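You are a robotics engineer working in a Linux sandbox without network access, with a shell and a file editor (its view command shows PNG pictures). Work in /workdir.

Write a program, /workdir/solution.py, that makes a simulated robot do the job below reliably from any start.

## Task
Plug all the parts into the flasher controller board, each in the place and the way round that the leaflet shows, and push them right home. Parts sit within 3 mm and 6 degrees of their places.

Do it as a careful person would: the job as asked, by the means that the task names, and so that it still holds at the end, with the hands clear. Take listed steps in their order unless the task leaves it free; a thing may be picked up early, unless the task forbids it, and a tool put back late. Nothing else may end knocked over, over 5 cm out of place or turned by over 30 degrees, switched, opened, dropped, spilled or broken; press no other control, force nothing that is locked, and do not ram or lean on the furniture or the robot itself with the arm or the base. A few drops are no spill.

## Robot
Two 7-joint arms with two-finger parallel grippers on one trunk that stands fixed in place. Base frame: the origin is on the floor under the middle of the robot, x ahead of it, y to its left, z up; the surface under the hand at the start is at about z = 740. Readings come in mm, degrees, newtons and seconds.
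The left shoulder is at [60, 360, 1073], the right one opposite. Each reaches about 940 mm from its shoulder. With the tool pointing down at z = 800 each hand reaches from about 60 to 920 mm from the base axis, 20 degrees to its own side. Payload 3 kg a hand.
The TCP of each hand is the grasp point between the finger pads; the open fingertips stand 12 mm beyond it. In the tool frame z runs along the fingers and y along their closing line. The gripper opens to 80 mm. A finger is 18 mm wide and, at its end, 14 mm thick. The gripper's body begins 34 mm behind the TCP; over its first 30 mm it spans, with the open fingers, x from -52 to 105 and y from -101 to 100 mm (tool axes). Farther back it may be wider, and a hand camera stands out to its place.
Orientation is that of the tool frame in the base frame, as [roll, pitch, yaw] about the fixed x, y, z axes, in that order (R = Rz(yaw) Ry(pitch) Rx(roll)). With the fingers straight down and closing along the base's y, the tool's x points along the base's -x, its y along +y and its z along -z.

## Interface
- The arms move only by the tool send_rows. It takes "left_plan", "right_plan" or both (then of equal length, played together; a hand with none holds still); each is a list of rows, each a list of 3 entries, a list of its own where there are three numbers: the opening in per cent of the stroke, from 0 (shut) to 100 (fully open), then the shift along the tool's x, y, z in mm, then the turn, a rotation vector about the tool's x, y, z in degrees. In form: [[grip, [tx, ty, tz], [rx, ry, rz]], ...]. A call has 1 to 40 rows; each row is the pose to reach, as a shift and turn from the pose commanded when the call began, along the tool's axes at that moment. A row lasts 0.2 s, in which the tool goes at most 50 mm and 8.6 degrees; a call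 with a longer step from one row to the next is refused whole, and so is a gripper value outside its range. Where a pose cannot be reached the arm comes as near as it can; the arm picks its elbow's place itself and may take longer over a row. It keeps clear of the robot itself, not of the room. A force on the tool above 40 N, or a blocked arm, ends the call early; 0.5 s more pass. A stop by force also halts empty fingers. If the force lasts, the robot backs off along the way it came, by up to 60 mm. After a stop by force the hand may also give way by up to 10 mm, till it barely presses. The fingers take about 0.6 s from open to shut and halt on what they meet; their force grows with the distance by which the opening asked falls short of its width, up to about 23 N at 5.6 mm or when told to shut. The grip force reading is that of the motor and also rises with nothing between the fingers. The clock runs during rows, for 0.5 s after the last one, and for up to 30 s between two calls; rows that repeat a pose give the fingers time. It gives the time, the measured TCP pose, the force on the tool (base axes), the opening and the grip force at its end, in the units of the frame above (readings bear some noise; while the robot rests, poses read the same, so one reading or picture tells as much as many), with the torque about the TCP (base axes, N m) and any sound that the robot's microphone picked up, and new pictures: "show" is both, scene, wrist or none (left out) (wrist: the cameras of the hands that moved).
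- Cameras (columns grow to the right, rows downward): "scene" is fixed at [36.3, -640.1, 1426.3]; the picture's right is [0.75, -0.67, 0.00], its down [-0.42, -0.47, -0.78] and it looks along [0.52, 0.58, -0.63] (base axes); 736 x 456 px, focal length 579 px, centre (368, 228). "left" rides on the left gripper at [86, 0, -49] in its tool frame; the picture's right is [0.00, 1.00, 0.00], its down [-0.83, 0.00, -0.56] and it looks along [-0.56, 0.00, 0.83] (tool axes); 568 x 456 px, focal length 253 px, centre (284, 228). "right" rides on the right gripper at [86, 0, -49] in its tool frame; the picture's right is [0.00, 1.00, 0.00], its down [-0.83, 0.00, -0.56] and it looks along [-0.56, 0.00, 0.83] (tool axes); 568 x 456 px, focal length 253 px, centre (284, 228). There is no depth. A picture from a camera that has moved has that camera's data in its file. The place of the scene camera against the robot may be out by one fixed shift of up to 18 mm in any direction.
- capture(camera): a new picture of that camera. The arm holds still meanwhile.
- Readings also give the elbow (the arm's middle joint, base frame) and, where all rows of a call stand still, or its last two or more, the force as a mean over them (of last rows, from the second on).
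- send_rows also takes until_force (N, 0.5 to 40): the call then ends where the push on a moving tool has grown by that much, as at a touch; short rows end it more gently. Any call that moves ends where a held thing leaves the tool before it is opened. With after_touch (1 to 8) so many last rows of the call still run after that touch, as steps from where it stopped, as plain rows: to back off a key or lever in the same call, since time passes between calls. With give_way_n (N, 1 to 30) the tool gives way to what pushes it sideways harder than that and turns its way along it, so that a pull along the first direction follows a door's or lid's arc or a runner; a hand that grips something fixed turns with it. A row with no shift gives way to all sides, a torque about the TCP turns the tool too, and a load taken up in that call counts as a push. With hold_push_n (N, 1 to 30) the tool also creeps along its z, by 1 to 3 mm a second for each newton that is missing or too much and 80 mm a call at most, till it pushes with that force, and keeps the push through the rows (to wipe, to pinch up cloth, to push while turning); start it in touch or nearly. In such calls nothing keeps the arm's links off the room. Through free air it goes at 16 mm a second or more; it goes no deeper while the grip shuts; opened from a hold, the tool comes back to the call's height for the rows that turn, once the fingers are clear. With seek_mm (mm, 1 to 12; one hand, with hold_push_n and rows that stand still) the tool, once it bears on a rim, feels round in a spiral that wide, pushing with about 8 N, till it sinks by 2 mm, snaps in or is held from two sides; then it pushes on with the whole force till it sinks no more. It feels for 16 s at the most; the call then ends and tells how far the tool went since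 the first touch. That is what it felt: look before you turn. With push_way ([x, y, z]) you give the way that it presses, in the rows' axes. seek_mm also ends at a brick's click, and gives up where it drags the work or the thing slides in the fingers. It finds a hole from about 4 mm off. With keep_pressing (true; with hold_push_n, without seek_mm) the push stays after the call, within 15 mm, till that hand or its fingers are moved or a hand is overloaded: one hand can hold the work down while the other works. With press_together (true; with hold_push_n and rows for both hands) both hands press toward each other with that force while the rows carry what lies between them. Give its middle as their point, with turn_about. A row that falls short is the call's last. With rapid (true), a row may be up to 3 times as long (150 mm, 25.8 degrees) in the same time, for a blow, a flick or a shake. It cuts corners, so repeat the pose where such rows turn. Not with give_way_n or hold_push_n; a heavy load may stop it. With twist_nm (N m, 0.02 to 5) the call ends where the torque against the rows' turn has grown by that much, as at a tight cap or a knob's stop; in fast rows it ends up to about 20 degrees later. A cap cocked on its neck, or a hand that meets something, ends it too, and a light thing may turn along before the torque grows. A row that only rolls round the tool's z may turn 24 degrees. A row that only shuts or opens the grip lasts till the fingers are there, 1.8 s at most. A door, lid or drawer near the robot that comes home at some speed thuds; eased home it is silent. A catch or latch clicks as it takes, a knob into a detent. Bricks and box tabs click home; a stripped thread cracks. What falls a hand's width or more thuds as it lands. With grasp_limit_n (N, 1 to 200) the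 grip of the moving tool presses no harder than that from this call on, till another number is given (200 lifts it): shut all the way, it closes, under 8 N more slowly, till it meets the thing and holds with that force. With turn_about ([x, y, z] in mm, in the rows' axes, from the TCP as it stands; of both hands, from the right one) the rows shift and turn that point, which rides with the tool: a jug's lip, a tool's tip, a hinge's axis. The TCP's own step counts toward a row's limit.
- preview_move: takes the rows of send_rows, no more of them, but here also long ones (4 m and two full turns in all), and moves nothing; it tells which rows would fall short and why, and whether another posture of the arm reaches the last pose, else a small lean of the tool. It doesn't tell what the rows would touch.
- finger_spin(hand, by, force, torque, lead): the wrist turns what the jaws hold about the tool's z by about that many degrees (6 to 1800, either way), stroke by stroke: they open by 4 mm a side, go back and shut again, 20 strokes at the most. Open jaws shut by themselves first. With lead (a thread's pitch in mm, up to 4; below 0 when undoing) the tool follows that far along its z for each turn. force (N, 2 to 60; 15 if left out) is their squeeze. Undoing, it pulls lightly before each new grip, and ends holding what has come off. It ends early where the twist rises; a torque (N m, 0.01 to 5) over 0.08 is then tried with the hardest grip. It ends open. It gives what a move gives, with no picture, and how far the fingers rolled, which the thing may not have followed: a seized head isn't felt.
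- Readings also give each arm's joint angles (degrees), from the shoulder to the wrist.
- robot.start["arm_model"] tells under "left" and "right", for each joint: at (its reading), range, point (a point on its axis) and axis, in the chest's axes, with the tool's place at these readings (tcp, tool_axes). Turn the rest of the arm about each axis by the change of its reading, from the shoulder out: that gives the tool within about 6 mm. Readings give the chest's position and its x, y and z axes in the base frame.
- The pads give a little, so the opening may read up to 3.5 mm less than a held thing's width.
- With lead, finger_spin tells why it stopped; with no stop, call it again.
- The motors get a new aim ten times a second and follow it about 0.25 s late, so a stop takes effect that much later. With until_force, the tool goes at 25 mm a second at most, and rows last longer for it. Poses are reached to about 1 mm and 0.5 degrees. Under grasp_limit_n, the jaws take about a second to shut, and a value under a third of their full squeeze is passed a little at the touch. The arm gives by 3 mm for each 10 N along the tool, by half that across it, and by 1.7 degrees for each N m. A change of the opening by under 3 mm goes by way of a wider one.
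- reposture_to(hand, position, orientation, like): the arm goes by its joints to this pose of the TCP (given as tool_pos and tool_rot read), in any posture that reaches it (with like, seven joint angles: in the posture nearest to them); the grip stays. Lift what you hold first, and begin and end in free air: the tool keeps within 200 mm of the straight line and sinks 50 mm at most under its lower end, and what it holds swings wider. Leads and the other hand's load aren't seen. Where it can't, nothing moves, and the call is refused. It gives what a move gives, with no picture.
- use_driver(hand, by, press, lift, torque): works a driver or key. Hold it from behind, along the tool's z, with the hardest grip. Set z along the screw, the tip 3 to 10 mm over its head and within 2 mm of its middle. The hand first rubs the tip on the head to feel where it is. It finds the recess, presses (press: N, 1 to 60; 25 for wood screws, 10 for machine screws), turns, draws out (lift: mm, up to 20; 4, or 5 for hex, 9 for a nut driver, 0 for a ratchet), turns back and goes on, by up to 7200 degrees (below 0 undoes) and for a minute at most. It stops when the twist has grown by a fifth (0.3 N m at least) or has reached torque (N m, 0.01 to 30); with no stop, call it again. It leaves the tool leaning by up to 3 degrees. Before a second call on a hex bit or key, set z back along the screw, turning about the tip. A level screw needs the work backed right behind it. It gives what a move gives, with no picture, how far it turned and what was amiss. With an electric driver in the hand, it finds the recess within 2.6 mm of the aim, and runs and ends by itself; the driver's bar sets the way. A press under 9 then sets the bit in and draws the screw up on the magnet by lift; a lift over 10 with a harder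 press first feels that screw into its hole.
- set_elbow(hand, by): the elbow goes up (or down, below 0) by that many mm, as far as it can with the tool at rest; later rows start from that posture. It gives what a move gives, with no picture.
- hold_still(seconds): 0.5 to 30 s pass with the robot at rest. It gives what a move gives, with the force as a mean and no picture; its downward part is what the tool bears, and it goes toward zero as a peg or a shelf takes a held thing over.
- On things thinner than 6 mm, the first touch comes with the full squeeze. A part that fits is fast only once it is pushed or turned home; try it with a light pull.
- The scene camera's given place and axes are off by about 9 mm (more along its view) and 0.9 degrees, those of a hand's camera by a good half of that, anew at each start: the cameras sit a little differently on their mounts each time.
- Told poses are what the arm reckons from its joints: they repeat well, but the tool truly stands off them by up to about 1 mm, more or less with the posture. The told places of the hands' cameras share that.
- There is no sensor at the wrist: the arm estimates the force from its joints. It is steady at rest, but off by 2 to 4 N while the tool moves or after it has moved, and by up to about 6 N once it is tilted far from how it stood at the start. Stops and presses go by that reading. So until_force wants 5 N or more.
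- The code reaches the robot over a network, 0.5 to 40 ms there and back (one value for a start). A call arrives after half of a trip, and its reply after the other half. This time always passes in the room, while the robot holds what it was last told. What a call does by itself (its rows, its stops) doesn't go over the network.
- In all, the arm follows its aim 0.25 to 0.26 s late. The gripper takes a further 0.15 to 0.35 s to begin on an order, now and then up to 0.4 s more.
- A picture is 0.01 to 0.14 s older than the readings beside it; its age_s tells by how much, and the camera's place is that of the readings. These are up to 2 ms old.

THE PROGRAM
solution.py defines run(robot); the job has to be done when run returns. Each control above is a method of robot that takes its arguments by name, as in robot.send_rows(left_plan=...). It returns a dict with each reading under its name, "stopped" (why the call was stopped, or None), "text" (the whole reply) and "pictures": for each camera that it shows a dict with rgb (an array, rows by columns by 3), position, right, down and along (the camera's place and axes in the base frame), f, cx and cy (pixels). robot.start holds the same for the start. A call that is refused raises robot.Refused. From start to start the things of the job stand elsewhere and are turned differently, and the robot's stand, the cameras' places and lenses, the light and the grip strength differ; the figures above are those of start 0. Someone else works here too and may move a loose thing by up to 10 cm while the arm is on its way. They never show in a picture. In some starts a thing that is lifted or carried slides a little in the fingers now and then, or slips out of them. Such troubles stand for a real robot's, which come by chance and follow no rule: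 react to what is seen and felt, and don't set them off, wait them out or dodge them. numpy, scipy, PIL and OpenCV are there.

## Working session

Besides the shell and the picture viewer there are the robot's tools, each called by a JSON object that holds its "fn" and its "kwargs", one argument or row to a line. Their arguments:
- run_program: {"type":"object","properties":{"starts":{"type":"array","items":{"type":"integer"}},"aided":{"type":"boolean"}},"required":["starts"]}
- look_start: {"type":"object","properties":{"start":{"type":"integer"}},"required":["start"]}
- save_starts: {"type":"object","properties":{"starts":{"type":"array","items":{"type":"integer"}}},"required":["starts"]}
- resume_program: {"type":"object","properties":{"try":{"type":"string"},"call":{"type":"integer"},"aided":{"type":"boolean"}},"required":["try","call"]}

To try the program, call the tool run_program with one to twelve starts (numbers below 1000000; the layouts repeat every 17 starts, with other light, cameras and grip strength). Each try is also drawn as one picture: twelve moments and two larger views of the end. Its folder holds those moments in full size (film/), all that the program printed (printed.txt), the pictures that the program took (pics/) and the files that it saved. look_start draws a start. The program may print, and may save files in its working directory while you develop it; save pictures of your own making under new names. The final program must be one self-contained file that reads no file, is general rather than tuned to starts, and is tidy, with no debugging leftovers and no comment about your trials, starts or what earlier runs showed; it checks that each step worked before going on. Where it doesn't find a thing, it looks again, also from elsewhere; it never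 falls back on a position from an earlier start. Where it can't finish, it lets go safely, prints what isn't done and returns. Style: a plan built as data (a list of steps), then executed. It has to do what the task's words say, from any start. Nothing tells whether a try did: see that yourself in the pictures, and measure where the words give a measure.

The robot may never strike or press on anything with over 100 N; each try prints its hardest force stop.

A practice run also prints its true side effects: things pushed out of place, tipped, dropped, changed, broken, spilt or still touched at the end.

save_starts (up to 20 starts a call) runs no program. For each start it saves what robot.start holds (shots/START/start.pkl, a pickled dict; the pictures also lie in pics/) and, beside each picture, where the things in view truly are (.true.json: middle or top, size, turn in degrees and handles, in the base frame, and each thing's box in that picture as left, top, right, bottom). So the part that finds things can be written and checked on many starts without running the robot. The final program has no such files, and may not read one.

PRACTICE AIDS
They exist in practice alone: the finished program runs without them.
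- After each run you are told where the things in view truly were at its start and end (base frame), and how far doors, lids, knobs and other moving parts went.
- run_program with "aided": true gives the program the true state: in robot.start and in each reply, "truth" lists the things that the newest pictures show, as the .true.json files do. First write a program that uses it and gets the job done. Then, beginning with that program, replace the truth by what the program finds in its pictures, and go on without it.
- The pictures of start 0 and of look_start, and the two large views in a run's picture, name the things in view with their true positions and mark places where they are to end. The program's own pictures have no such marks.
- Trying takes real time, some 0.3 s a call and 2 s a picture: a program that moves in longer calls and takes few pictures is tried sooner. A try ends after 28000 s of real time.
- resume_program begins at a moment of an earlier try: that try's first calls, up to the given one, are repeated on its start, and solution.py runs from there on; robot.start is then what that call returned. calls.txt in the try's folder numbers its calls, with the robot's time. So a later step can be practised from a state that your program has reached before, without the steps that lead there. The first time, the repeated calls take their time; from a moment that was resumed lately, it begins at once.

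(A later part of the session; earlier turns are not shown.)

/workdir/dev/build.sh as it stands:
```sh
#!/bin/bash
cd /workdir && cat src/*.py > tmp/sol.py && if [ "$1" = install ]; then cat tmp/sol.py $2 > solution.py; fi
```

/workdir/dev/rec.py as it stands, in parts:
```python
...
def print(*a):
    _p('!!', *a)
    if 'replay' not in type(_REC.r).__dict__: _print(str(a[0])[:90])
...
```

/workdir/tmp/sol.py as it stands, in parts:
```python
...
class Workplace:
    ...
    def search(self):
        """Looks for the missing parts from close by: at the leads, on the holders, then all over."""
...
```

{"fn": "run_program", "kwargs": {
  "starts": [3010,3008,207,208,205,206,211,214,217,218,3005,3007],
  "aided": true
}}

```text
start 3010: the program ran to its end; ended at 671 s after 345 calls; force stops 0; side effects: none; picture: runs/023_start3010/film.png
truly, at the start (base frame, mm): relay middle [536.0, 143.0, 758.0], turned 13.0 degrees; red fuse middle [815.0, 203.0, 742.0], turned -3.0 degrees; green terminal plug middle [518.0, 274.0, 751.0], turned -13.0 degrees; relay middle [782.0, -22.0, 758.0], turned -133.0 degrees; yellow fuse middle [686.0, -141.0, 742.0], turned -167.0 degrees; green terminal plug middle [770.0, 185.0, 751.0], turned -62.0 degrees; relay middle [564.0, -295.0, 758.0], turned -110.0 degrees; blue fuse middle [838.0, 84.0, 742.0], turned -100.0 degrees; green terminal plug middle [832.0, -60.0, 751.0], turned 100.0 degrees; orange terminal plug middle [667.0, -230.0, 760.0], turned 95.0 degrees; timer card middle [709.0, -226.0, 769.0], turned -85.0 degrees; buzzer middle [489.0, 8.0, 752.0], turned 72.0 degrees; black knob middle [786.0, -193.0, 749.0], turned -72.0 degrees; blue lead middle [523.0, -463.0, 742.0];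 parts holder middle [665.0, -207.0, 748.0], turned -85.0 degrees; yellow lead middle [623.0, -463.0, 742.0]
truly, at the end (base frame, mm): relay middle [685.0, 110.0, 786.0], turned -90.0 degrees; red fuse middle [643.0, 110.0, 779.0], turned 90.0 degrees; green terminal plug middle [727.0, 26.0, 779.0], turned -90.0 degrees; relay middle [685.0, 68.0, 786.0], turned -90.0 degrees; yellow fuse middle [643.0, 68.0, 779.0], turned 90.0 degrees; green terminal plug middle [727.0, 110.0, 779.0], turned -90.0 degrees; relay middle [685.0, 26.0, 786.0], turned -90.0 degrees; blue fuse middle [643.0, 26.0, 779.0], turned 90.0 degrees; green terminal plug middle [727.0, 68.0, 779.0], turned -90.0 degrees; orange terminal plug middle [727.0, -68.0, 779.0], turned -90.0 degrees; timer card middle [685.0, -42.0, 789.0], turned -90.0 degrees; buzzer middle [645.0, -20.0, 780.0], turned 91.0 degrees; black knob middle [645.0, -72.0, 783.0], turned -71.0 degrees; blue lead middle [523.0, -463.0, 742.0]; parts holder middle [665.0, -207.0, 748.0], turned -85.0 degrees; yellow lead middle [623.0, -463.0, 742.0]
All the parts are plugged in.

start 3008: the program ran to its end; ended at 574 s after 296 calls; force stops 0; side effects: none; picture: runs/023_start3008/film.png
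truly, at the start (base frame, mm): relay middle [677.0, 159.0, 758.0], turned 32.0 degrees; red fuse middle [449.0, 64.0, 742.0], turned 29.0 degrees; green terminal plug middle [506.0, 207.0, 751.0], turned 165.0 degrees; relay middle [514.0, 45.0, 758.0], turned -165.0 degrees; yellow fuse middle [529.0, -267.0, 742.0], turned 75.0 degrees; green terminal plug middle [772.0, 202.0, 751.0], turned 68.0 degrees; relay middle [753.0, -124.0, 758.0], turned 130.0 degrees; blue fuse middle [509.0, 137.0, 742.0], turned -25.0 degrees; green terminal plug middle [708.0, -57.0, 757.0], turned 101.0 degrees; orange terminal plug middle [750.0, -13.0, 751.0], turned 26.0 degrees; timer card middle [686.0, -223.0, 769.0], turned -84.0 degrees; buzzer middle [519.0, -175.0, 752.0], turned -29.0 degrees; black knob middle [491.0, -59.0, 749.0], turned -102.0 degrees; parts holder middle [633.0, 232.0, 748.0], turned -90.0 degrees; parts holder middle [642.0, -204.0, 748.0], turned -84.0 degrees; blue lead middle [473.0, -463.0, 742.0]
truly, at the end (base frame, mm): relay middle [635.0, 110.0, 786.0], turned -90.0 degrees; red fuse middle [593.0, 110.0, 779.0], turned 90.0 degrees; green terminal plug middle [677.0, 26.0, 779.0], turned -90.0 degrees; relay middle [635.0, 68.0, 786.0], turned -90.0 degrees; yellow fuse middle [593.0, 68.0, 779.0], turned 90.0 degrees; green terminal plug middle [677.0, 110.0, 779.0], turned -90.0 degrees; relay middle [635.0, 26.0, 786.0], turned -90.0 degrees; blue fuse middle [593.0, 26.0, 779.0], turned 90.0 degrees; green terminal plug middle [677.0, 68.0, 779.0], turned -91.0 degrees; orange terminal plug middle [677.0, -68.0, 779.0], turned -90.0 degrees; timer card middle [635.0, -42.0, 789.0], turned -90.0 degrees; buzzer middle [595.0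, -20.0, 780.0], turned -87.0 degrees; black knob middle [595.0, -72.0, 783.0], turned -99.0 degrees; parts holder middle [633.0, 232.0, 748.0], turned -90.0 degrees; parts holder middle [642.0, -204.0, 748.0], turned -84.0 degrees; blue lead middle [473.0, -463.0, 742.0]
All the parts are plugged in.

start 207: the program ran to its end; ended at 729 s after 370 calls; force stops 0; side effects: none; picture: runs/023_start207/film.png
truly, at the start (base frame, mm): relay middle [572.0, 69.0, 748.0], turned 83.0 degrees; red fuse middle [836.0, -46.0, 742.0], turned -16.0 degrees; green terminal plug middle [486.0, 127.0, 751.0], turned 90.0 degrees; relay middle [894.0, 117.0, 758.0], turned -12.0 degrees; yellow fuse middle [808.0, -92.0, 742.0], turned -81.0 degrees; green terminal plug middle [568.0, -24.0, 751.0], turned 160.0 degrees; relay middle [552.0, -80.0, 758.0], turned -96.0 degrees; blue fuse middle [554.0, -134.0, 742.0], turned 62.0 degrees; green terminal plug middle [799.0, -342.0, 751.0], turned 98.0 degrees; orange terminal plug middle [706.0, -408.0, 751.0], turned 75.0 degrees; timer card middle [715.0, -303.0, 769.0], turned -86.0 degrees; buzzer middle [621.0, -409.0, 752.0], turned -123.0 degrees; black knob middle [498.0, -395.0, 749.0], turned -122.0 degrees; blue lead middle [523.0, -562.0, 742.0]; yellow lead middle [623.0, -563.0, 742.0]; parts holder middle [672.0, -283.0, 748.0], turned -86.0 degrees
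truly, at the end (base frame, mm): relay middle [685.0, -32.0, 786.0], turned -90.0 degrees; red fuse middle [643.0, 10.0, 779.0], turned 90.0 degrees; green terminal plug middle [727.0, -32.0, 780.0], turned -90.0 degrees; relay middle [685.0, -74.0, 786.0], turned -91.0 degrees; yellow fuse middle [643.0, -32.0, 779.0], turned 90.0 degrees; green terminal plug middle [727.0, 10.0, 779.0], turned -90.0 degrees; relay middle [685.0, 10.0, 786.0], turned -90.0 degrees; blue fuse middle [643.0, -74.0, 779.0], turned 90.0 degrees; green terminal plug middle [727.0, -74.0, 780.0], turned -90.0 degrees; orange terminal plug middle [727.0, -168.0, 779.0], turned -90.0 degrees; timer card middle [685.0, -142.0, 789.0], turned -90.0 degrees; buzzer middle [645.0, -120.0, 780.0], turned -88.0 degrees; black knob middle [645.0, -172.0, 783.0], turned -125.0 degrees; blue lead middle [523.0, -562.0, 742.0]; yellow lead middle [623.0, -563.0, 742.0]; parts holder middle [672.0, -283.0, 748.0], turned -86.0 degrees
relay into RELAY 3: the left arm was held up: stopped in row 1 (left hand): the held thing
All the parts are plugged in.

start 208: the program ran to its end; ended at 654 s after 339 calls; force stops 0; side effects: none; picture: runs/023_start208/film.png
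truly, at the start (base frame, mm): relay middle [736.0, 175.0, 758.0], turned 56.0 degrees; red fuse middle [420.0, 192.0, 742.0], turned 5.0 degrees; green terminal plug middle [593.0, 362.0, 760.0], turned -89.0 degrees; relay middle [723.0, 357.0, 758.0], turned -176.0 degrees; yellow fuse middle [432.0, -52.0, 742.0], turned 60.0 degrees; green terminal plug middle [637.0, 317.0, 760.0], turned 1.0 degrees; relay middle [480.0, 137.0, 748.0], turned 91.0 degrees; blue fuse middle [454.0, 346.0, 742.0], turned 94.0 degrees; green terminal plug middle [717.0, -84.0, 751.0], turned -131.0 degrees; orange terminal plug middle [456.0, -118.0, 751.0], turned -170.0 degrees; timer card middle [656.0, -132.0, 769.0], turned -87.0 degrees; buzzer middle [715.0, 3.0, 752.0], turned 162.0 degrees; black knob middle [405.0, 77.0, 749.0], turned 93.0 degrees; parts holder middle [593.0, 339.0, 748.0], turned -89.0 degrees; parts holder middle [614.0, -111.0, 748.0], turned -87.0 degrees; yellow lead middle [523.0, -363.0, 742.0]
truly, at the end (base frame, mm): relay middle [585.0, 210.0, 786.0], turned -90.0 degrees; red fuse middle [543.0, 210.0, 779.0], turned 90.0 degrees; green terminal plug middle [627.0, 168.0, 779.0], turned -90.0 degrees; relay middle [585.0, 126.0, 786.0], turned -90.0 degrees; yellow fuse middle [543.0, 168.0, 779.0], turned 90.0 degrees; green terminal plug middle [627.0, 210.0, 779.0], turned -90.0 degrees; relay middle [585.0, 168.0, 786.0], turned -90.0 degrees; blue fuse middle [543.0, 126.0, 779.0], turned 90.0 degrees; green terminal plug middle [627.0, 126.0, 779.0], turned -91.0 degrees; orange terminal plug middle [627.0, 32.0, 779.0], turned -90.0 degrees; timer card middle [585.0, 58.0, 789.0], turned -90.0 degrees; buzzer middle [545.0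, 80.0, 780.0], turned 93.0 degrees; black knob middle [545.0, 28.0, 783.0], turned 91.0 degrees; parts holder middle [593.0, 339.0, 748.0], turned -89.0 degrees; parts holder middle [614.0, -111.0, 748.0], turned -87.0 degrees; yellow lead middle [523.0, -363.0, 742.0]
yellow fuse into FUSE 2: it isn't where it was
All the parts are plugged in.

start 205: the program ran to its end; ended at 684 s after 354 calls; force stops 0; side effects: none; picture: runs/023_start205/film.png
truly, at the start (base frame, mm): relay middle [536.0, 143.0, 758.0], turned 13.0 degrees; red fuse middle [815.0, 203.0, 742.0], turned -3.0 degrees; green terminal plug middle [518.0, 274.0, 751.0], turned -13.0 degrees; relay middle [782.0, -22.0, 758.0], turned -133.0 degrees; yellow fuse middle [686.0, -141.0, 742.0], turned -167.0 degrees; green terminal plug middle [770.0, 185.0, 751.0], turned -62.0 degrees; relay middle [564.0, -295.0, 758.0], turned -110.0 degrees; blue fuse middle [838.0, 84.0, 742.0], turned -100.0 degrees; green terminal plug middle [832.0, -60.0, 751.0], turned 100.0 degrees; orange terminal plug middle [667.0, -230.0, 760.0], turned 95.0 degrees; timer card middle [709.0, -226.0, 769.0], turned -85.0 degrees; buzzer middle [489.0, 8.0, 752.0], turned 72.0 degrees; black knob middle [786.0, -193.0, 749.0], turned -72.0 degrees; parts holder middle [665.0, -207.0, 748.0], turned -85.0 degrees; parts holder middle [683.0, 232.0, 748.0], turned -90.0 degrees; blue lead middle [523.0, -463.0, 742.0]
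truly, at the end (base frame, mm): relay middle [685.0, 110.0, 786.0], turned -90.0 degrees; red fuse middle [643.0, 110.0, 779.0], turned 90.0 degrees; green terminal plug middle [727.0, 26.0, 779.0], turned -90.0 degrees; relay middle [685.0, 68.0, 786.0], turned -90.0 degrees; yellow fuse middle [643.0, 68.0, 779.0], turned 90.0 degrees; green terminal plug middle [727.0, 110.0, 780.0], turned -90.0 degrees; relay middle [685.0, 26.0, 786.0], turned -90.0 degrees; blue fuse middle [643.0, 26.0, 779.0], turned 90.0 degrees; green terminal plug middle [727.0, 68.0, 779.0], turned -90.0 degrees; orange terminal plug middle [727.0, -68.0, 780.0], turned -90.0 degrees; timer card middle [685.0, -42.0, 789.0], turned -90.0 degrees; buzzer middle [645.0, -20.0, 780.0], turned 89.0 degrees; black knob middle [645.0, -72.0, 783.0], turned -73.0 degrees; parts holder middle [665.0, -207.0, 748.0], turned -85.0 degrees; parts holder middle [683.0, 232.0, 748.0], turned -90.0 degrees; blue lead middle [523.0, -463.0, 742.0]
All the parts are plugged in.

start 206: the program ran to its end; ended at 680 s after 346 calls; force stops 0; side effects: none; picture: runs/023_start206/film.png
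truly, at the start (base frame, mm): relay middle [673.0, 92.0, 758.0], turned -74.0 degrees; red fuse middle [490.0, 374.0, 742.0], turned 179.0 degrees; green terminal plug middle [425.0, 281.0, 751.0], turned -39.0 degrees; relay middle [422.0, 44.0, 758.0], turned -85.0 degrees; yellow fuse middle [352.0, 8.0, 742.0], turned 38.0 degrees; green terminal plug middle [647.0, 216.0, 751.0], turned -79.0 degrees; relay middle [343.0, 137.0, 758.0], turned -111.0 degrees; blue fuse middle [649.0, 404.0, 742.0], turned 63.0 degrees; green terminal plug middle [568.0, -15.0, 751.0], turned -80.0 degrees; orange terminal plug middle [649.0, -193.0, 751.0], turned 3.0 degrees; timer card middle [575.0, -122.0, 769.0], turned -90.0 degrees; buzzer middle [643.0, 145.0, 752.0], turned -156.0 degrees; black knob middle [647.0, -28.0, 749.0], turned -58.0 degrees; parts holder middle [534.0, -99.0, 748.0], turned -90.0 degrees; parts holder middle [532.0, 316.0, 748.0], turned -87.0 degrees; yellow lead middle [473.0, -363.0, 742.0]
truly, at the end (base frame, mm): relay middle [535.0, 210.0, 786.0], turned -90.0 degrees; red fuse middle [493.0, 210.0, 779.0], turned 90.0 degrees; green terminal plug middle [577.0, 126.0, 780.0], turned -90.0 degrees; relay middle [535.0, 168.0, 786.0], turned -90.0 degrees; yellow fuse middle [493.0, 168.0, 779.0], turned 90.0 degrees; green terminal plug middle [577.0, 210.0, 780.0], turned -90.0 degrees; relay middle [535.0, 126.0, 786.0], turned -90.0 degrees; blue fuse middle [493.0, 126.0, 779.0], turned 90.0 degrees; green terminal plug middle [577.0, 168.0, 779.0], turned -89.0 degrees; orange terminal plug middle [577.0, 32.0, 780.0], turned -90.0 degrees; timer card middle [535.0, 58.0, 789.0], turned -90.0 degrees; buzzer middle [495.0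, 80.0, 780.0], turned -90.0 degrees; black knob middle [495.0, 28.0, 783.0], turned -57.0 degrees; parts holder middle [534.0, -99.0, 748.0], turned -90.0 degrees; parts holder middle [532.0, 316.0, 748.0], turned -87.0 degrees; yellow lead middle [473.0, -363.0, 742.0]
blue fuse into FUSE 3: the left arm was held up: stopped in row 1 (left hand): the held th
All the parts are plugged in.

start 211: the program ran to its end; ended at 697 s after 356 calls; force stops 0; side effects: none; picture: runs/023_start211/film.png
truly, at the start (base frame, mm): relay middle [599.0, -86.0, 758.0], turned -101.0 degrees; red fuse middle [563.0, 76.0, 742.0], turned -90.0 degrees; green terminal plug middle [625.0, 162.0, 748.0], turned -31.0 degrees; relay middle [843.0, 149.0, 758.0], turned -32.0 degrees; yellow fuse middle [595.0, -17.0, 742.0], turned 134.0 degrees; green terminal plug middle [782.0, 60.0, 751.0], turned 144.0 degrees; relay middle [592.0, -243.0, 758.0], turned -96.0 degrees; blue fuse middle [631.0, -186.0, 742.0], turned 145.0 degrees; green terminal plug middle [873.0, -324.0, 751.0], turned -8.0 degrees; orange terminal plug middle [705.0, -404.0, 751.0], turned -117.0 degrees; timer card middle [793.0, -333.0, 769.0], turned -92.0 degrees; buzzer middle [645.0, -244.0, 752.0], turned 61.0 degrees; black knob middle [820.0, -421.0, 749.0], turned -175.0 degrees; parts holder middle [733.0, 132.0, 748.0], turned -90.0 degrees; blue lead middle [573.0, -563.0, 742.0]; yellow lead middle [673.0, -563.0, 742.0]
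truly, at the end (base frame, mm): relay middle [735.0, 10.0, 786.0], turned -90.0 degrees; red fuse middle [693.0, 10.0, 779.0], turned 90.0 degrees; green terminal plug middle [777.0, -74.0, 779.0], turned -90.0 degrees; relay middle [735.0, -32.0, 786.0], turned -90.0 degrees; yellow fuse middle [693.0, -32.0, 779.0], turned 90.0 degrees; green terminal plug middle [777.0, 10.0, 779.0], turned -90.0 degrees; relay middle [735.0, -74.0, 786.0], turned -90.0 degrees; blue fuse middle [693.0, -74.0, 779.0], turned 90.0 degrees; green terminal plug middle [777.0, -32.0, 779.0], turned -90.0 degrees; orange terminal plug middle [777.0, -168.0, 779.0], turned -90.0 degrees; timer card middle [735.0, -142.0, 789.0], turned -90.0 degrees; buzzer middle [695.0, -120.0, 780.0], turned 90.0 degrees; black knob middle [695.0, -172.0, 783.0], turned -86.0 degrees; parts holder middle [733.0, 132.0, 748.0], turned -90.0 degrees; blue lead middle [573.0, -563.0, 742.0]; yellow lead middle [673.0, -563.0, 742.0]
green plug into LAMP 2: it isn't where it was
All the parts are plugged in.

start 214: the program ran to its end; ended at 775 s after 409 calls; force stops 0; side effects: none; picture: runs/023_start214/film.png
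truly, at the start (base frame, mm): relay middle [520.0, -60.0, 758.0], turned 178.0 degrees; red fuse middle [773.0, -131.0, 742.0], turned 87.0 degrees; green terminal plug middle [447.0, 43.0, 751.0], turned -136.0 degrees; relay middle [545.0, 258.0, 758.0], turned 21.0 degrees; yellow fuse middle [398.0, -292.0, 742.0], turned 13.0 degrees; green terminal plug middle [679.0, 116.0, 747.0], turned -33.0 degrees; relay middle [472.0, -18.0, 758.0], turned 171.0 degrees; blue fuse middle [526.0, 121.0, 742.0], turned -67.0 degrees; green terminal plug middle [597.0, -174.0, 751.0], turned -77.0 degrees; orange terminal plug middle [674.0, -287.0, 760.0], turned 83.0 degrees; timer card middle [716.0, -293.0, 769.0], turned -97.0 degrees; buzzer middle [439.0, -203.0, 752.0], turned 22.0 degrees; black knob middle [530.0, -182.0, 749.0], turned 12.0 degrees; parts holder middle [677.0, -265.0, 748.0], turned -97.0 degrees; parts holder middle [633.0, 182.0, 748.0], turned -90.0 degrees; yellow lead middle [573.0, -513.0, 742.0]
truly, at the end (base frame, mm): relay middle [635.0, 60.0, 786.0], turned -90.0 degrees; red fuse middle [593.0, 60.0, 779.0], turned 90.0 degrees; green terminal plug middle [677.0, -24.0, 779.0], turned -90.0 degrees; relay middle [635.0, -24.0, 786.0], turned -90.0 degrees; yellow fuse middle [593.0, 18.0, 779.0], turned 90.0 degrees; green terminal plug middle [677.0, 60.0, 780.0], turned -90.0 degrees; relay middle [635.0, 18.0, 786.0], turned -90.0 degrees; blue fuse middle [593.0, -24.0, 779.0], turned -90.0 degrees; green terminal plug middle [677.0, 18.0, 779.0], turned -90.0 degrees; orange terminal plug middle [677.0, -118.0, 779.0], turned -90.0 degrees; timer card middle [636.0, -92.0, 789.0], turned -90.0 degrees; buzzer middle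 [595.0, -70.0, 780.0], turned 89.0 degrees; black knob middle [595.0, -122.0, 783.0], turned 13.0 degrees; parts holder middle [677.0, -265.0, 748.0], turned -97.0 degrees; parts holder middle [633.0, 182.0, 748.0], turned -90.0 degrees; yellow lead middle [573.0, -513.0, 742.0]
green plug into LAMP 1: the left arm was held up: stopped in row 11 (left hand): the held 
green plug into LAMP 1: it isn't where it was
All the parts are plugged in.

start 217: the program ran to its end; ended at 656 s after 330 calls; force stops 0; side effects: none; picture: runs/023_start217/film.png
truly, at the start (base frame, mm): relay middle [604.0, 126.0, 758.0], turned -126.0 degrees; red fuse middle [337.0, 47.0, 742.0], turned -65.0 degrees; green terminal plug middle [497.0, 337.0, 760.0], turned -85.0 degrees; relay middle [599.0, 186.0, 758.0], turned 161.0 degrees; yellow fuse middle [319.0, -6.0, 742.0], turned 110.0 degrees; green terminal plug middle [632.0, 239.0, 751.0], turned 137.0 degrees; relay middle [561.0, -91.0, 758.0], turned -153.0 degrees; blue fuse middle [602.0, 80.0, 742.0], turned -74.0 degrees; green terminal plug middle [608.0, -73.0, 751.0], turned 34.0 degrees; orange terminal plug middle [314.0, -277.0, 751.0], turned -73.0 degrees; timer card middle [451.0, -165.0, 769.0], turned -90.0 degrees; buzzer middle [589.0, 19.0, 752.0], turned 117.0 degrees; black knob middle [307.0, 95.0, 749.0], turned -139.0 degrees; parts holder middle [499.0, 314.0, 748.0], turned -85.0 degrees; parts holder middle [409.0, -142.0, 748.0], turned -90.0 degrees; yellow lead middle [423.0, -413.0, 742.0]
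truly, at the end (base frame, mm): relay middle [485.0, 118.0, 786.0], turned -90.0 degrees; red fuse middle [443.0, 160.0, 779.0], turned 90.0 degrees; green terminal plug middle [527.0, 76.0, 780.0], turned -90.0 degrees; relay middle [485.0, 160.0, 786.0], turned -90.0 degrees; yellow fuse middle [443.0, 118.0, 779.0], turned 90.0 degrees; green terminal plug middle [527.0, 160.0, 780.0], turned -90.0 degrees; relay middle [485.0, 76.0, 786.0], turned -90.0 degrees; blue fuse middle [443.0, 76.0, 779.0], turned 90.0 degrees; green terminal plug middle [527.0, 118.0, 780.0], turned -90.0 degrees; orange terminal plug middle [527.0, -18.0, 779.0], turned -90.0 degrees; timer card middle [485.0, 8.0, 789.0], turned -90.0 degrees; buzzer middle [445.0, 30.0, 780.0], turned 90.0 degrees; black knob middle [445.0, -22.0, 783.0], turned -137.0 degrees; parts holder middle [499.0, 314.0, 748.0], turned -85.0 degrees; parts holder middle [409.0, -142.0, 748.0], turned -90.0 degrees; yellow lead middle [423.0, -413.0, 742.0]
All the parts are plugged in.

start 218: the program ran to its end; ended at 687 s after 349 calls; force stops 0; side effects: none; picture: runs/023_start218/film.png
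truly, at the start (base frame, mm): relay middle [456.0, 5.0, 758.0], turned -104.0 degrees; red fuse middle [504.0, -84.0, 742.0], turned -94.0 degrees; green terminal plug middle [484.0, 257.0, 751.0], turned -110.0 degrees; relay middle [504.0, 55.0, 758.0], turned 78.0 degrees; yellow fuse middle [495.0, -186.0, 742.0], turned -89.0 degrees; green terminal plug middle [734.0, 197.0, 747.0], turned 84.0 degrees; relay middle [772.0, -35.0, 758.0], turned -25.0 degrees; blue fuse middle [755.0, 142.0, 742.0], turned 128.0 degrees; green terminal plug middle [726.0, -268.0, 751.0], turned 68.0 degrees; orange terminal plug middle [622.0, -271.0, 760.0], turned 83.0 degrees; timer card middle [664.0, -275.0, 769.0], turned -97.0 degrees; buzzer middle [760.0, -121.0, 752.0], turned -132.0 degrees; black knob middle [626.0, -345.0, 749.0], turned -36.0 degrees; parts holder middle [633.0, 182.0, 748.0], turned -90.0 degrees; parts holder middle [625.0, -248.0, 748.0], turned -97.0 degrees; blue lead middle [473.0, -513.0, 742.0]
truly, at the end (base frame, mm): relay middle [635.0, -24.0, 786.0], turned -90.0 degrees; red fuse middle [593.0, 60.0, 779.0], turned 90.0 degrees; green terminal plug middle [677.0, 60.0, 779.0], turned -90.0 degrees; relay middle [635.0, 60.0, 786.0], turned -90.0 degrees; yellow fuse middle [593.0, 18.0, 780.0], turned 90.0 degrees; green terminal plug middle [677.0, -24.0, 779.0], turned -90.0 degrees; relay middle [635.0, 18.0, 786.0], turned -89.0 degrees; blue fuse middle [593.0, -24.0, 779.0], turned 90.0 degrees; green terminal plug middle [677.0, 18.0, 779.0], turned -90.0 degrees; orange terminal plug middle [677.0, -118.0, 780.0], turned -90.0 degrees; timer card middle [635.0, -92.0, 789.0], turned -90.0 degrees; buzzer middle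 [595.0, -70.0, 780.0], turned -90.0 degrees; black knob middle [595.0, -122.0, 783.0], turned -33.0 degrees; parts holder middle [633.0, 182.0, 748.0], turned -90.0 degrees; parts holder middle [625.0, -248.0, 748.0], turned -97.0 degrees; blue lead middle [473.0, -513.0, 742.0]
green plug into LAMP 1: it isn't where it was
green plug into LAMP 1: the right arm was held up: stopped in row 7 (right hand): the held
All the parts are plugged in.

start 3005: the program ran to its end; ended at 808 s after 408 calls; force stops 0; side effects: none; picture: runs/023_start3005/film.png
truly, at the start (base frame, mm): relay middle [604.0, 126.0, 758.0], turned -126.0 degrees; red fuse middle [337.0, 47.0, 742.0], turned -65.0 degrees; green terminal plug middle [497.0, 337.0, 760.0], turned -85.0 degrees; relay middle [599.0, 186.0, 758.0], turned 161.0 degrees; yellow fuse middle [319.0, -6.0, 742.0], turned 110.0 degrees; green terminal plug middle [632.0, 239.0, 751.0], turned 137.0 degrees; relay middle [561.0, -91.0, 758.0], turned -153.0 degrees; blue fuse middle [602.0, 80.0, 742.0], turned -74.0 degrees; green terminal plug middle [608.0, -73.0, 751.0], turned 34.0 degrees; orange terminal plug middle [314.0, -277.0, 751.0], turned -73.0 degrees; timer card middle [451.0, -165.0, 769.0], turned -90.0 degrees; buzzer middle [589.0, 19.0, 752.0], turned 117.0 degrees; black knob middle [307.0, 95.0, 749.0], turned -139.0 degrees; parts holder middle [409.0, -142.0, 748.0], turned -90.0 degrees; yellow lead middle [423.0, -413.0, 742.0]; parts holder middle [499.0, 314.0, 748.0], turned -85.0 degrees
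truly, at the end (base frame, mm): relay middle [485.0, 118.0, 786.0], turned -90.0 degrees; red fuse middle [443.0, 160.0, 779.0], turned 90.0 degrees; green terminal plug middle [527.0, 160.0, 780.0], turned -90.0 degrees; relay middle [485.0, 160.0, 786.0], turned -90.0 degrees; yellow fuse middle [443.0, 119.0, 779.0], turned 90.0 degrees; green terminal plug middle [527.0, 76.0, 779.0], turned -90.0 degrees; relay middle [485.0, 76.0, 786.0], turned -90.0 degrees; blue fuse middle [443.0, 76.0, 779.0], turned 90.0 degrees; green terminal plug middle [527.0, 118.0, 780.0], turned -90.0 degrees; orange terminal plug middle [527.0, -18.0, 779.0], turned -90.0 degrees; timer card middle [485.0, 8.0, 789.0], turned -90.0 degrees; buzzer middle [445.0, 30.0, 780.0], turned 90.0 degrees; black knob middle [445.0, -22.0, 783.0], turned -136.0 degrees; parts holder middle [409.0, -142.0, 748.0], turned -90.0 degrees; yellow lead middle [423.0, -413.0, 742.0]; parts holder middle [499.0, 314.0, 748.0], turned -85.0 degrees
green plug into LAMP 1: it isn't where it was
timer card into TIMER: it doesn't lie as it did
relay into RELAY 2: the left arm was held up: stopped in row 10 (left hand): the held thin
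relay into RELAY 2: it isn't where it was
All the parts are plugged in.

start 3007: the program ran to its end; ended at 558 s after 289 calls; force stops 0; side effects: none; picture: runs/023_start3007/film.png
truly, at the start (base frame, mm): relay middle [481.0, 225.0, 758.0], turned 75.0 degrees; red fuse middle [421.0, 55.0, 742.0], turned 171.0 degrees; green terminal plug middle [591.0, 254.0, 760.0], turned -86.0 degrees; relay middle [729.0, 13.0, 758.0], turned -27.0 degrees; yellow fuse middle [466.0, 12.0, 742.0], turned -151.0 degrees; green terminal plug middle [697.0, 85.0, 751.0], turned -91.0 degrees; relay middle [701.0, 140.0, 758.0], turned -58.0 degrees; blue fuse middle [568.0, 334.0, 742.0], turned -36.0 degrees; green terminal plug middle [730.0, -212.0, 751.0], turned -149.0 degrees; orange terminal plug middle [699.0, -286.0, 751.0], turned 130.0 degrees; timer card middle [639.0, -216.0, 769.0], turned -91.0 degrees; buzzer middle [426.0, -36.0, 752.0], turned -53.0 degrees; black knob middle [444.0, -169.0, 749.0], turned -155.0 degrees; parts holder middle [598.0, -193.0, 748.0], turned -91.0 degrees; parts holder middle [593.0, 231.0, 748.0], turned -86.0 degrees; yellow lead middle [523.0, -463.0, 742.0]
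truly, at the end (base frame, mm): relay middle [585.0, 26.0, 786.0], turned -90.0 degrees; red fuse middle [543.0, 110.0, 779.0], turned 90.0 degrees; green terminal plug middle [627.0, 68.0, 779.0], turned -90.0 degrees; relay middle [585.0, 68.0, 786.0], turned -90.0 degrees; yellow fuse middle [543.0, 68.0, 780.0], turned 90.0 degrees; green terminal plug middle [627.0, 110.0, 779.0], turned -90.0 degrees; relay middle [585.0, 110.0, 786.0], turned -90.0 degrees; blue fuse middle [543.0, 26.0, 779.0], turned 90.0 degrees; green terminal plug middle [627.0, 26.0, 779.0], turned -90.0 degrees; orange terminal plug middle [627.0, -68.0, 780.0], turned -90.0 degrees; timer card middle [585.0, -42.0, 789.0], turned -90.0 degrees; buzzer middle [545.0, -20.0, 780.0], turned -91.0 degrees; black knob middle [545.0, -72.0, 783.0], turned -159.0 degrees; parts holder middle [598.0, -193.0, 748.0], turned -91.0 degrees; parts holder middle [593.0, 231.0, 748.0], turned -86.0 degrees; yellow lead middle [523.0, -463.0, 742.0]
All the parts are plugged in.
```

```bash
cd /workdir; for r in 018 019 023; do echo $r: pushes $(cat runs/${r}_*/log.txt | grep -c ' push ') failed $(cat runs/${r}_*/log.txt | grep -c 'push False') seeks $(cat runs/${r}_*/log.txt | grep -c 'seek') seatFalse $(cat runs/${r}_*/log.txt | grep -c 'seat False') touched $(cat runs/${r}_*/log.txt | grep -c touched); done; grep -H -B3 -A3 'push False' runs/023_*/log.txt | cut -c1-170; python3 - <<'EOF'
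import re,glob,numpy as np
for r in ('018','019','023'):
    T=[]
    for f in glob.glob(f'runs/{r}_*/log.txt'):
        for l in open(f):
            m=re.search(r'held .* true \[([^\]]*)\]',l)
            if m: T.append(list(map(float,m.group(1).split())))
    T=np.array(T); print(r,len(T),T.mean(0).round(2),T.std(0).round(2),np.percentile(np.abs(T),[95,99],axis=0).round(1).tolist())
EOF
```

```text
018: pushes 164 failed 8 seeks 38 seatFalse 0 touched 3
019: pushes 156 failed 0 seeks 41 seatFalse 0 touched 0
023: pushes 156 failed 0 seeks 34 seatFalse 0 touched 0
018 213 [ 0.44 -0.16  0.56] [1.11 0.83 0.89] [[2.0, 1.6, 1.6], [3.5, 2.8, 2.8]]
019 191 [0.25 0.05 0.69] [0.92 0.76 0.78] [[1.8, 1.6, 1.8], [2.5, 2.0, 2.4]]
023 199 [0.19 0.07 0.57] [0.78 0.41 0.55] [[1.5, 0.8, 1.5], [1.8, 1.0, 2.1]]
```

```bash
cd /workdir; cp -r src tmp/src_v10; dev/build.sh install; cp solution.py tmp/final_v10.py; python3 - <<'EOF'
import ast,re,collections
s=open('/workdir/solution.py').read(); t=ast.parse(s)
words=collections.Counter(re.findall(r'[A-Za-z_]\w*',s))
names=set()
for n in ast.walk(t):
    if isinstance(n,(ast.FunctionDef,ast.ClassDef)): names.add(n.name)
    elif isinstance(n,ast.Name) and isinstance(n.ctx,ast.Store): names.add(n.id)
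    elif isinstance(n,ast.Attribute) and isinstance(n.ctx,ast.Store): names.add(n.attr)
    elif isinstance(n,ast.arg): names.add(n.arg)
    elif isinstance(n,ast.alias): names.add((n.asname or n.name).split('.')[0])
print('used once:',[n for n in names if words[n]<2])
print('long:',[i for i,l in enumerate(s.split('\n')) if len(l)>120], len(s.split('\n')))
print([l for l in s.split('\n') if re.search(r'open\(|pickle|truth|print\(|start \d|trial|debug|imwrite',l)])
EOF
sed -n 1,60p solution.py; grep -n '#' solution.py | grep -v -- '-----' | cut -c1-170
```

```text
used once: ['__add__', '__str__', 'run', '__bool__']
long: [] 2391
['                print(f"{step}: {trouble}")', '                    print(f"{step}: {trouble}")', '    print(f"Not done: {\'; \'.join(map(str, left))}" if left else "All the parts are plugged in.")']
"""Plugs the thirteen parts into the flasher controller board, in the leaflet's order.

Lengths are in mm and angles in degrees; a pose is a 4 x 4 matrix.
"""
import contextlib
import copy
import functools
import itertools
import math
import re
from dataclasses import dataclass, field, replace

import cv2
import numpy as np
from scipy.optimize import least_squares
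from scipy.spatial import ConvexHull
from scipy.spatial.transform import Rotation

# ----------------------------------------------------------------------------------------------
# Geometry
# ----------------------------------------------------------------------------------------------

X, Y, Z = np.eye(3)


def pose(rotation=None, position=(0, 0, 0)):
    result = np.eye(4)
    if rotation is not None:
        result[:3, :3] = rotation
    result[:3, 3] = position
    return result


def shift(*position):
    return pose(position=np.ravel(position))


def rotation_by(vector):
    """The rotation matrix of a rotation vector."""
    return cv2.Rodrigues(np.radians(np.asarray(vector, float)))[0]


def rotation_vector(rotation):
    return Rotation.from_matrix(rotation[:3, :3]).as_rotvec(degrees=True)


def turn(axis, angle):
    return pose(rotation_by(axis * angle))


def inverse(transform):
    back = transform[:3, :3].T
    return pose(back, -back @ transform[:3, 3])


def apply(transform, points):
    return np.asarray(points, float) @ transform[:3, :3].T + transform[:3, 3]


def nudged(transform, step):
20:# Geometry
169:# Shapes
172:# Each material's colour where the bench looks (140, 140, 140), and how widely its shade varies.
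314:# The kit. A part's origin is where it bears on its socket; at home its axes are the board's:
315:# x to the right, y to the back, z up.
359:# Each socket: where its part's origin belongs on the board, and its solids about that point.
451:# Pictures, and fitting models to them
706:# Finding the big things, and calibrating the cameras on the board
879:# Finding parts
1165:# The arms
1185:# Ways to hold the upper arm, the most natural first: where it leans to, from the arm's plane, and how far.
1422:# Planning how a part is taken and put
1820:# Looking over the bench
1823:# A camera's places about a point on the bench, for the left arm: ahead, to the left, height, yaw and tilt.
1828:# The hand's poses for seeing under a buzzer, the best first: tilt, height, and how far back it stays.
2092:# The job
2112:# What working on pictures that show too little may raise.
2114:# How a held part may be off: across the camera's sight, slid down, and slid round the fingers' closing line.
```

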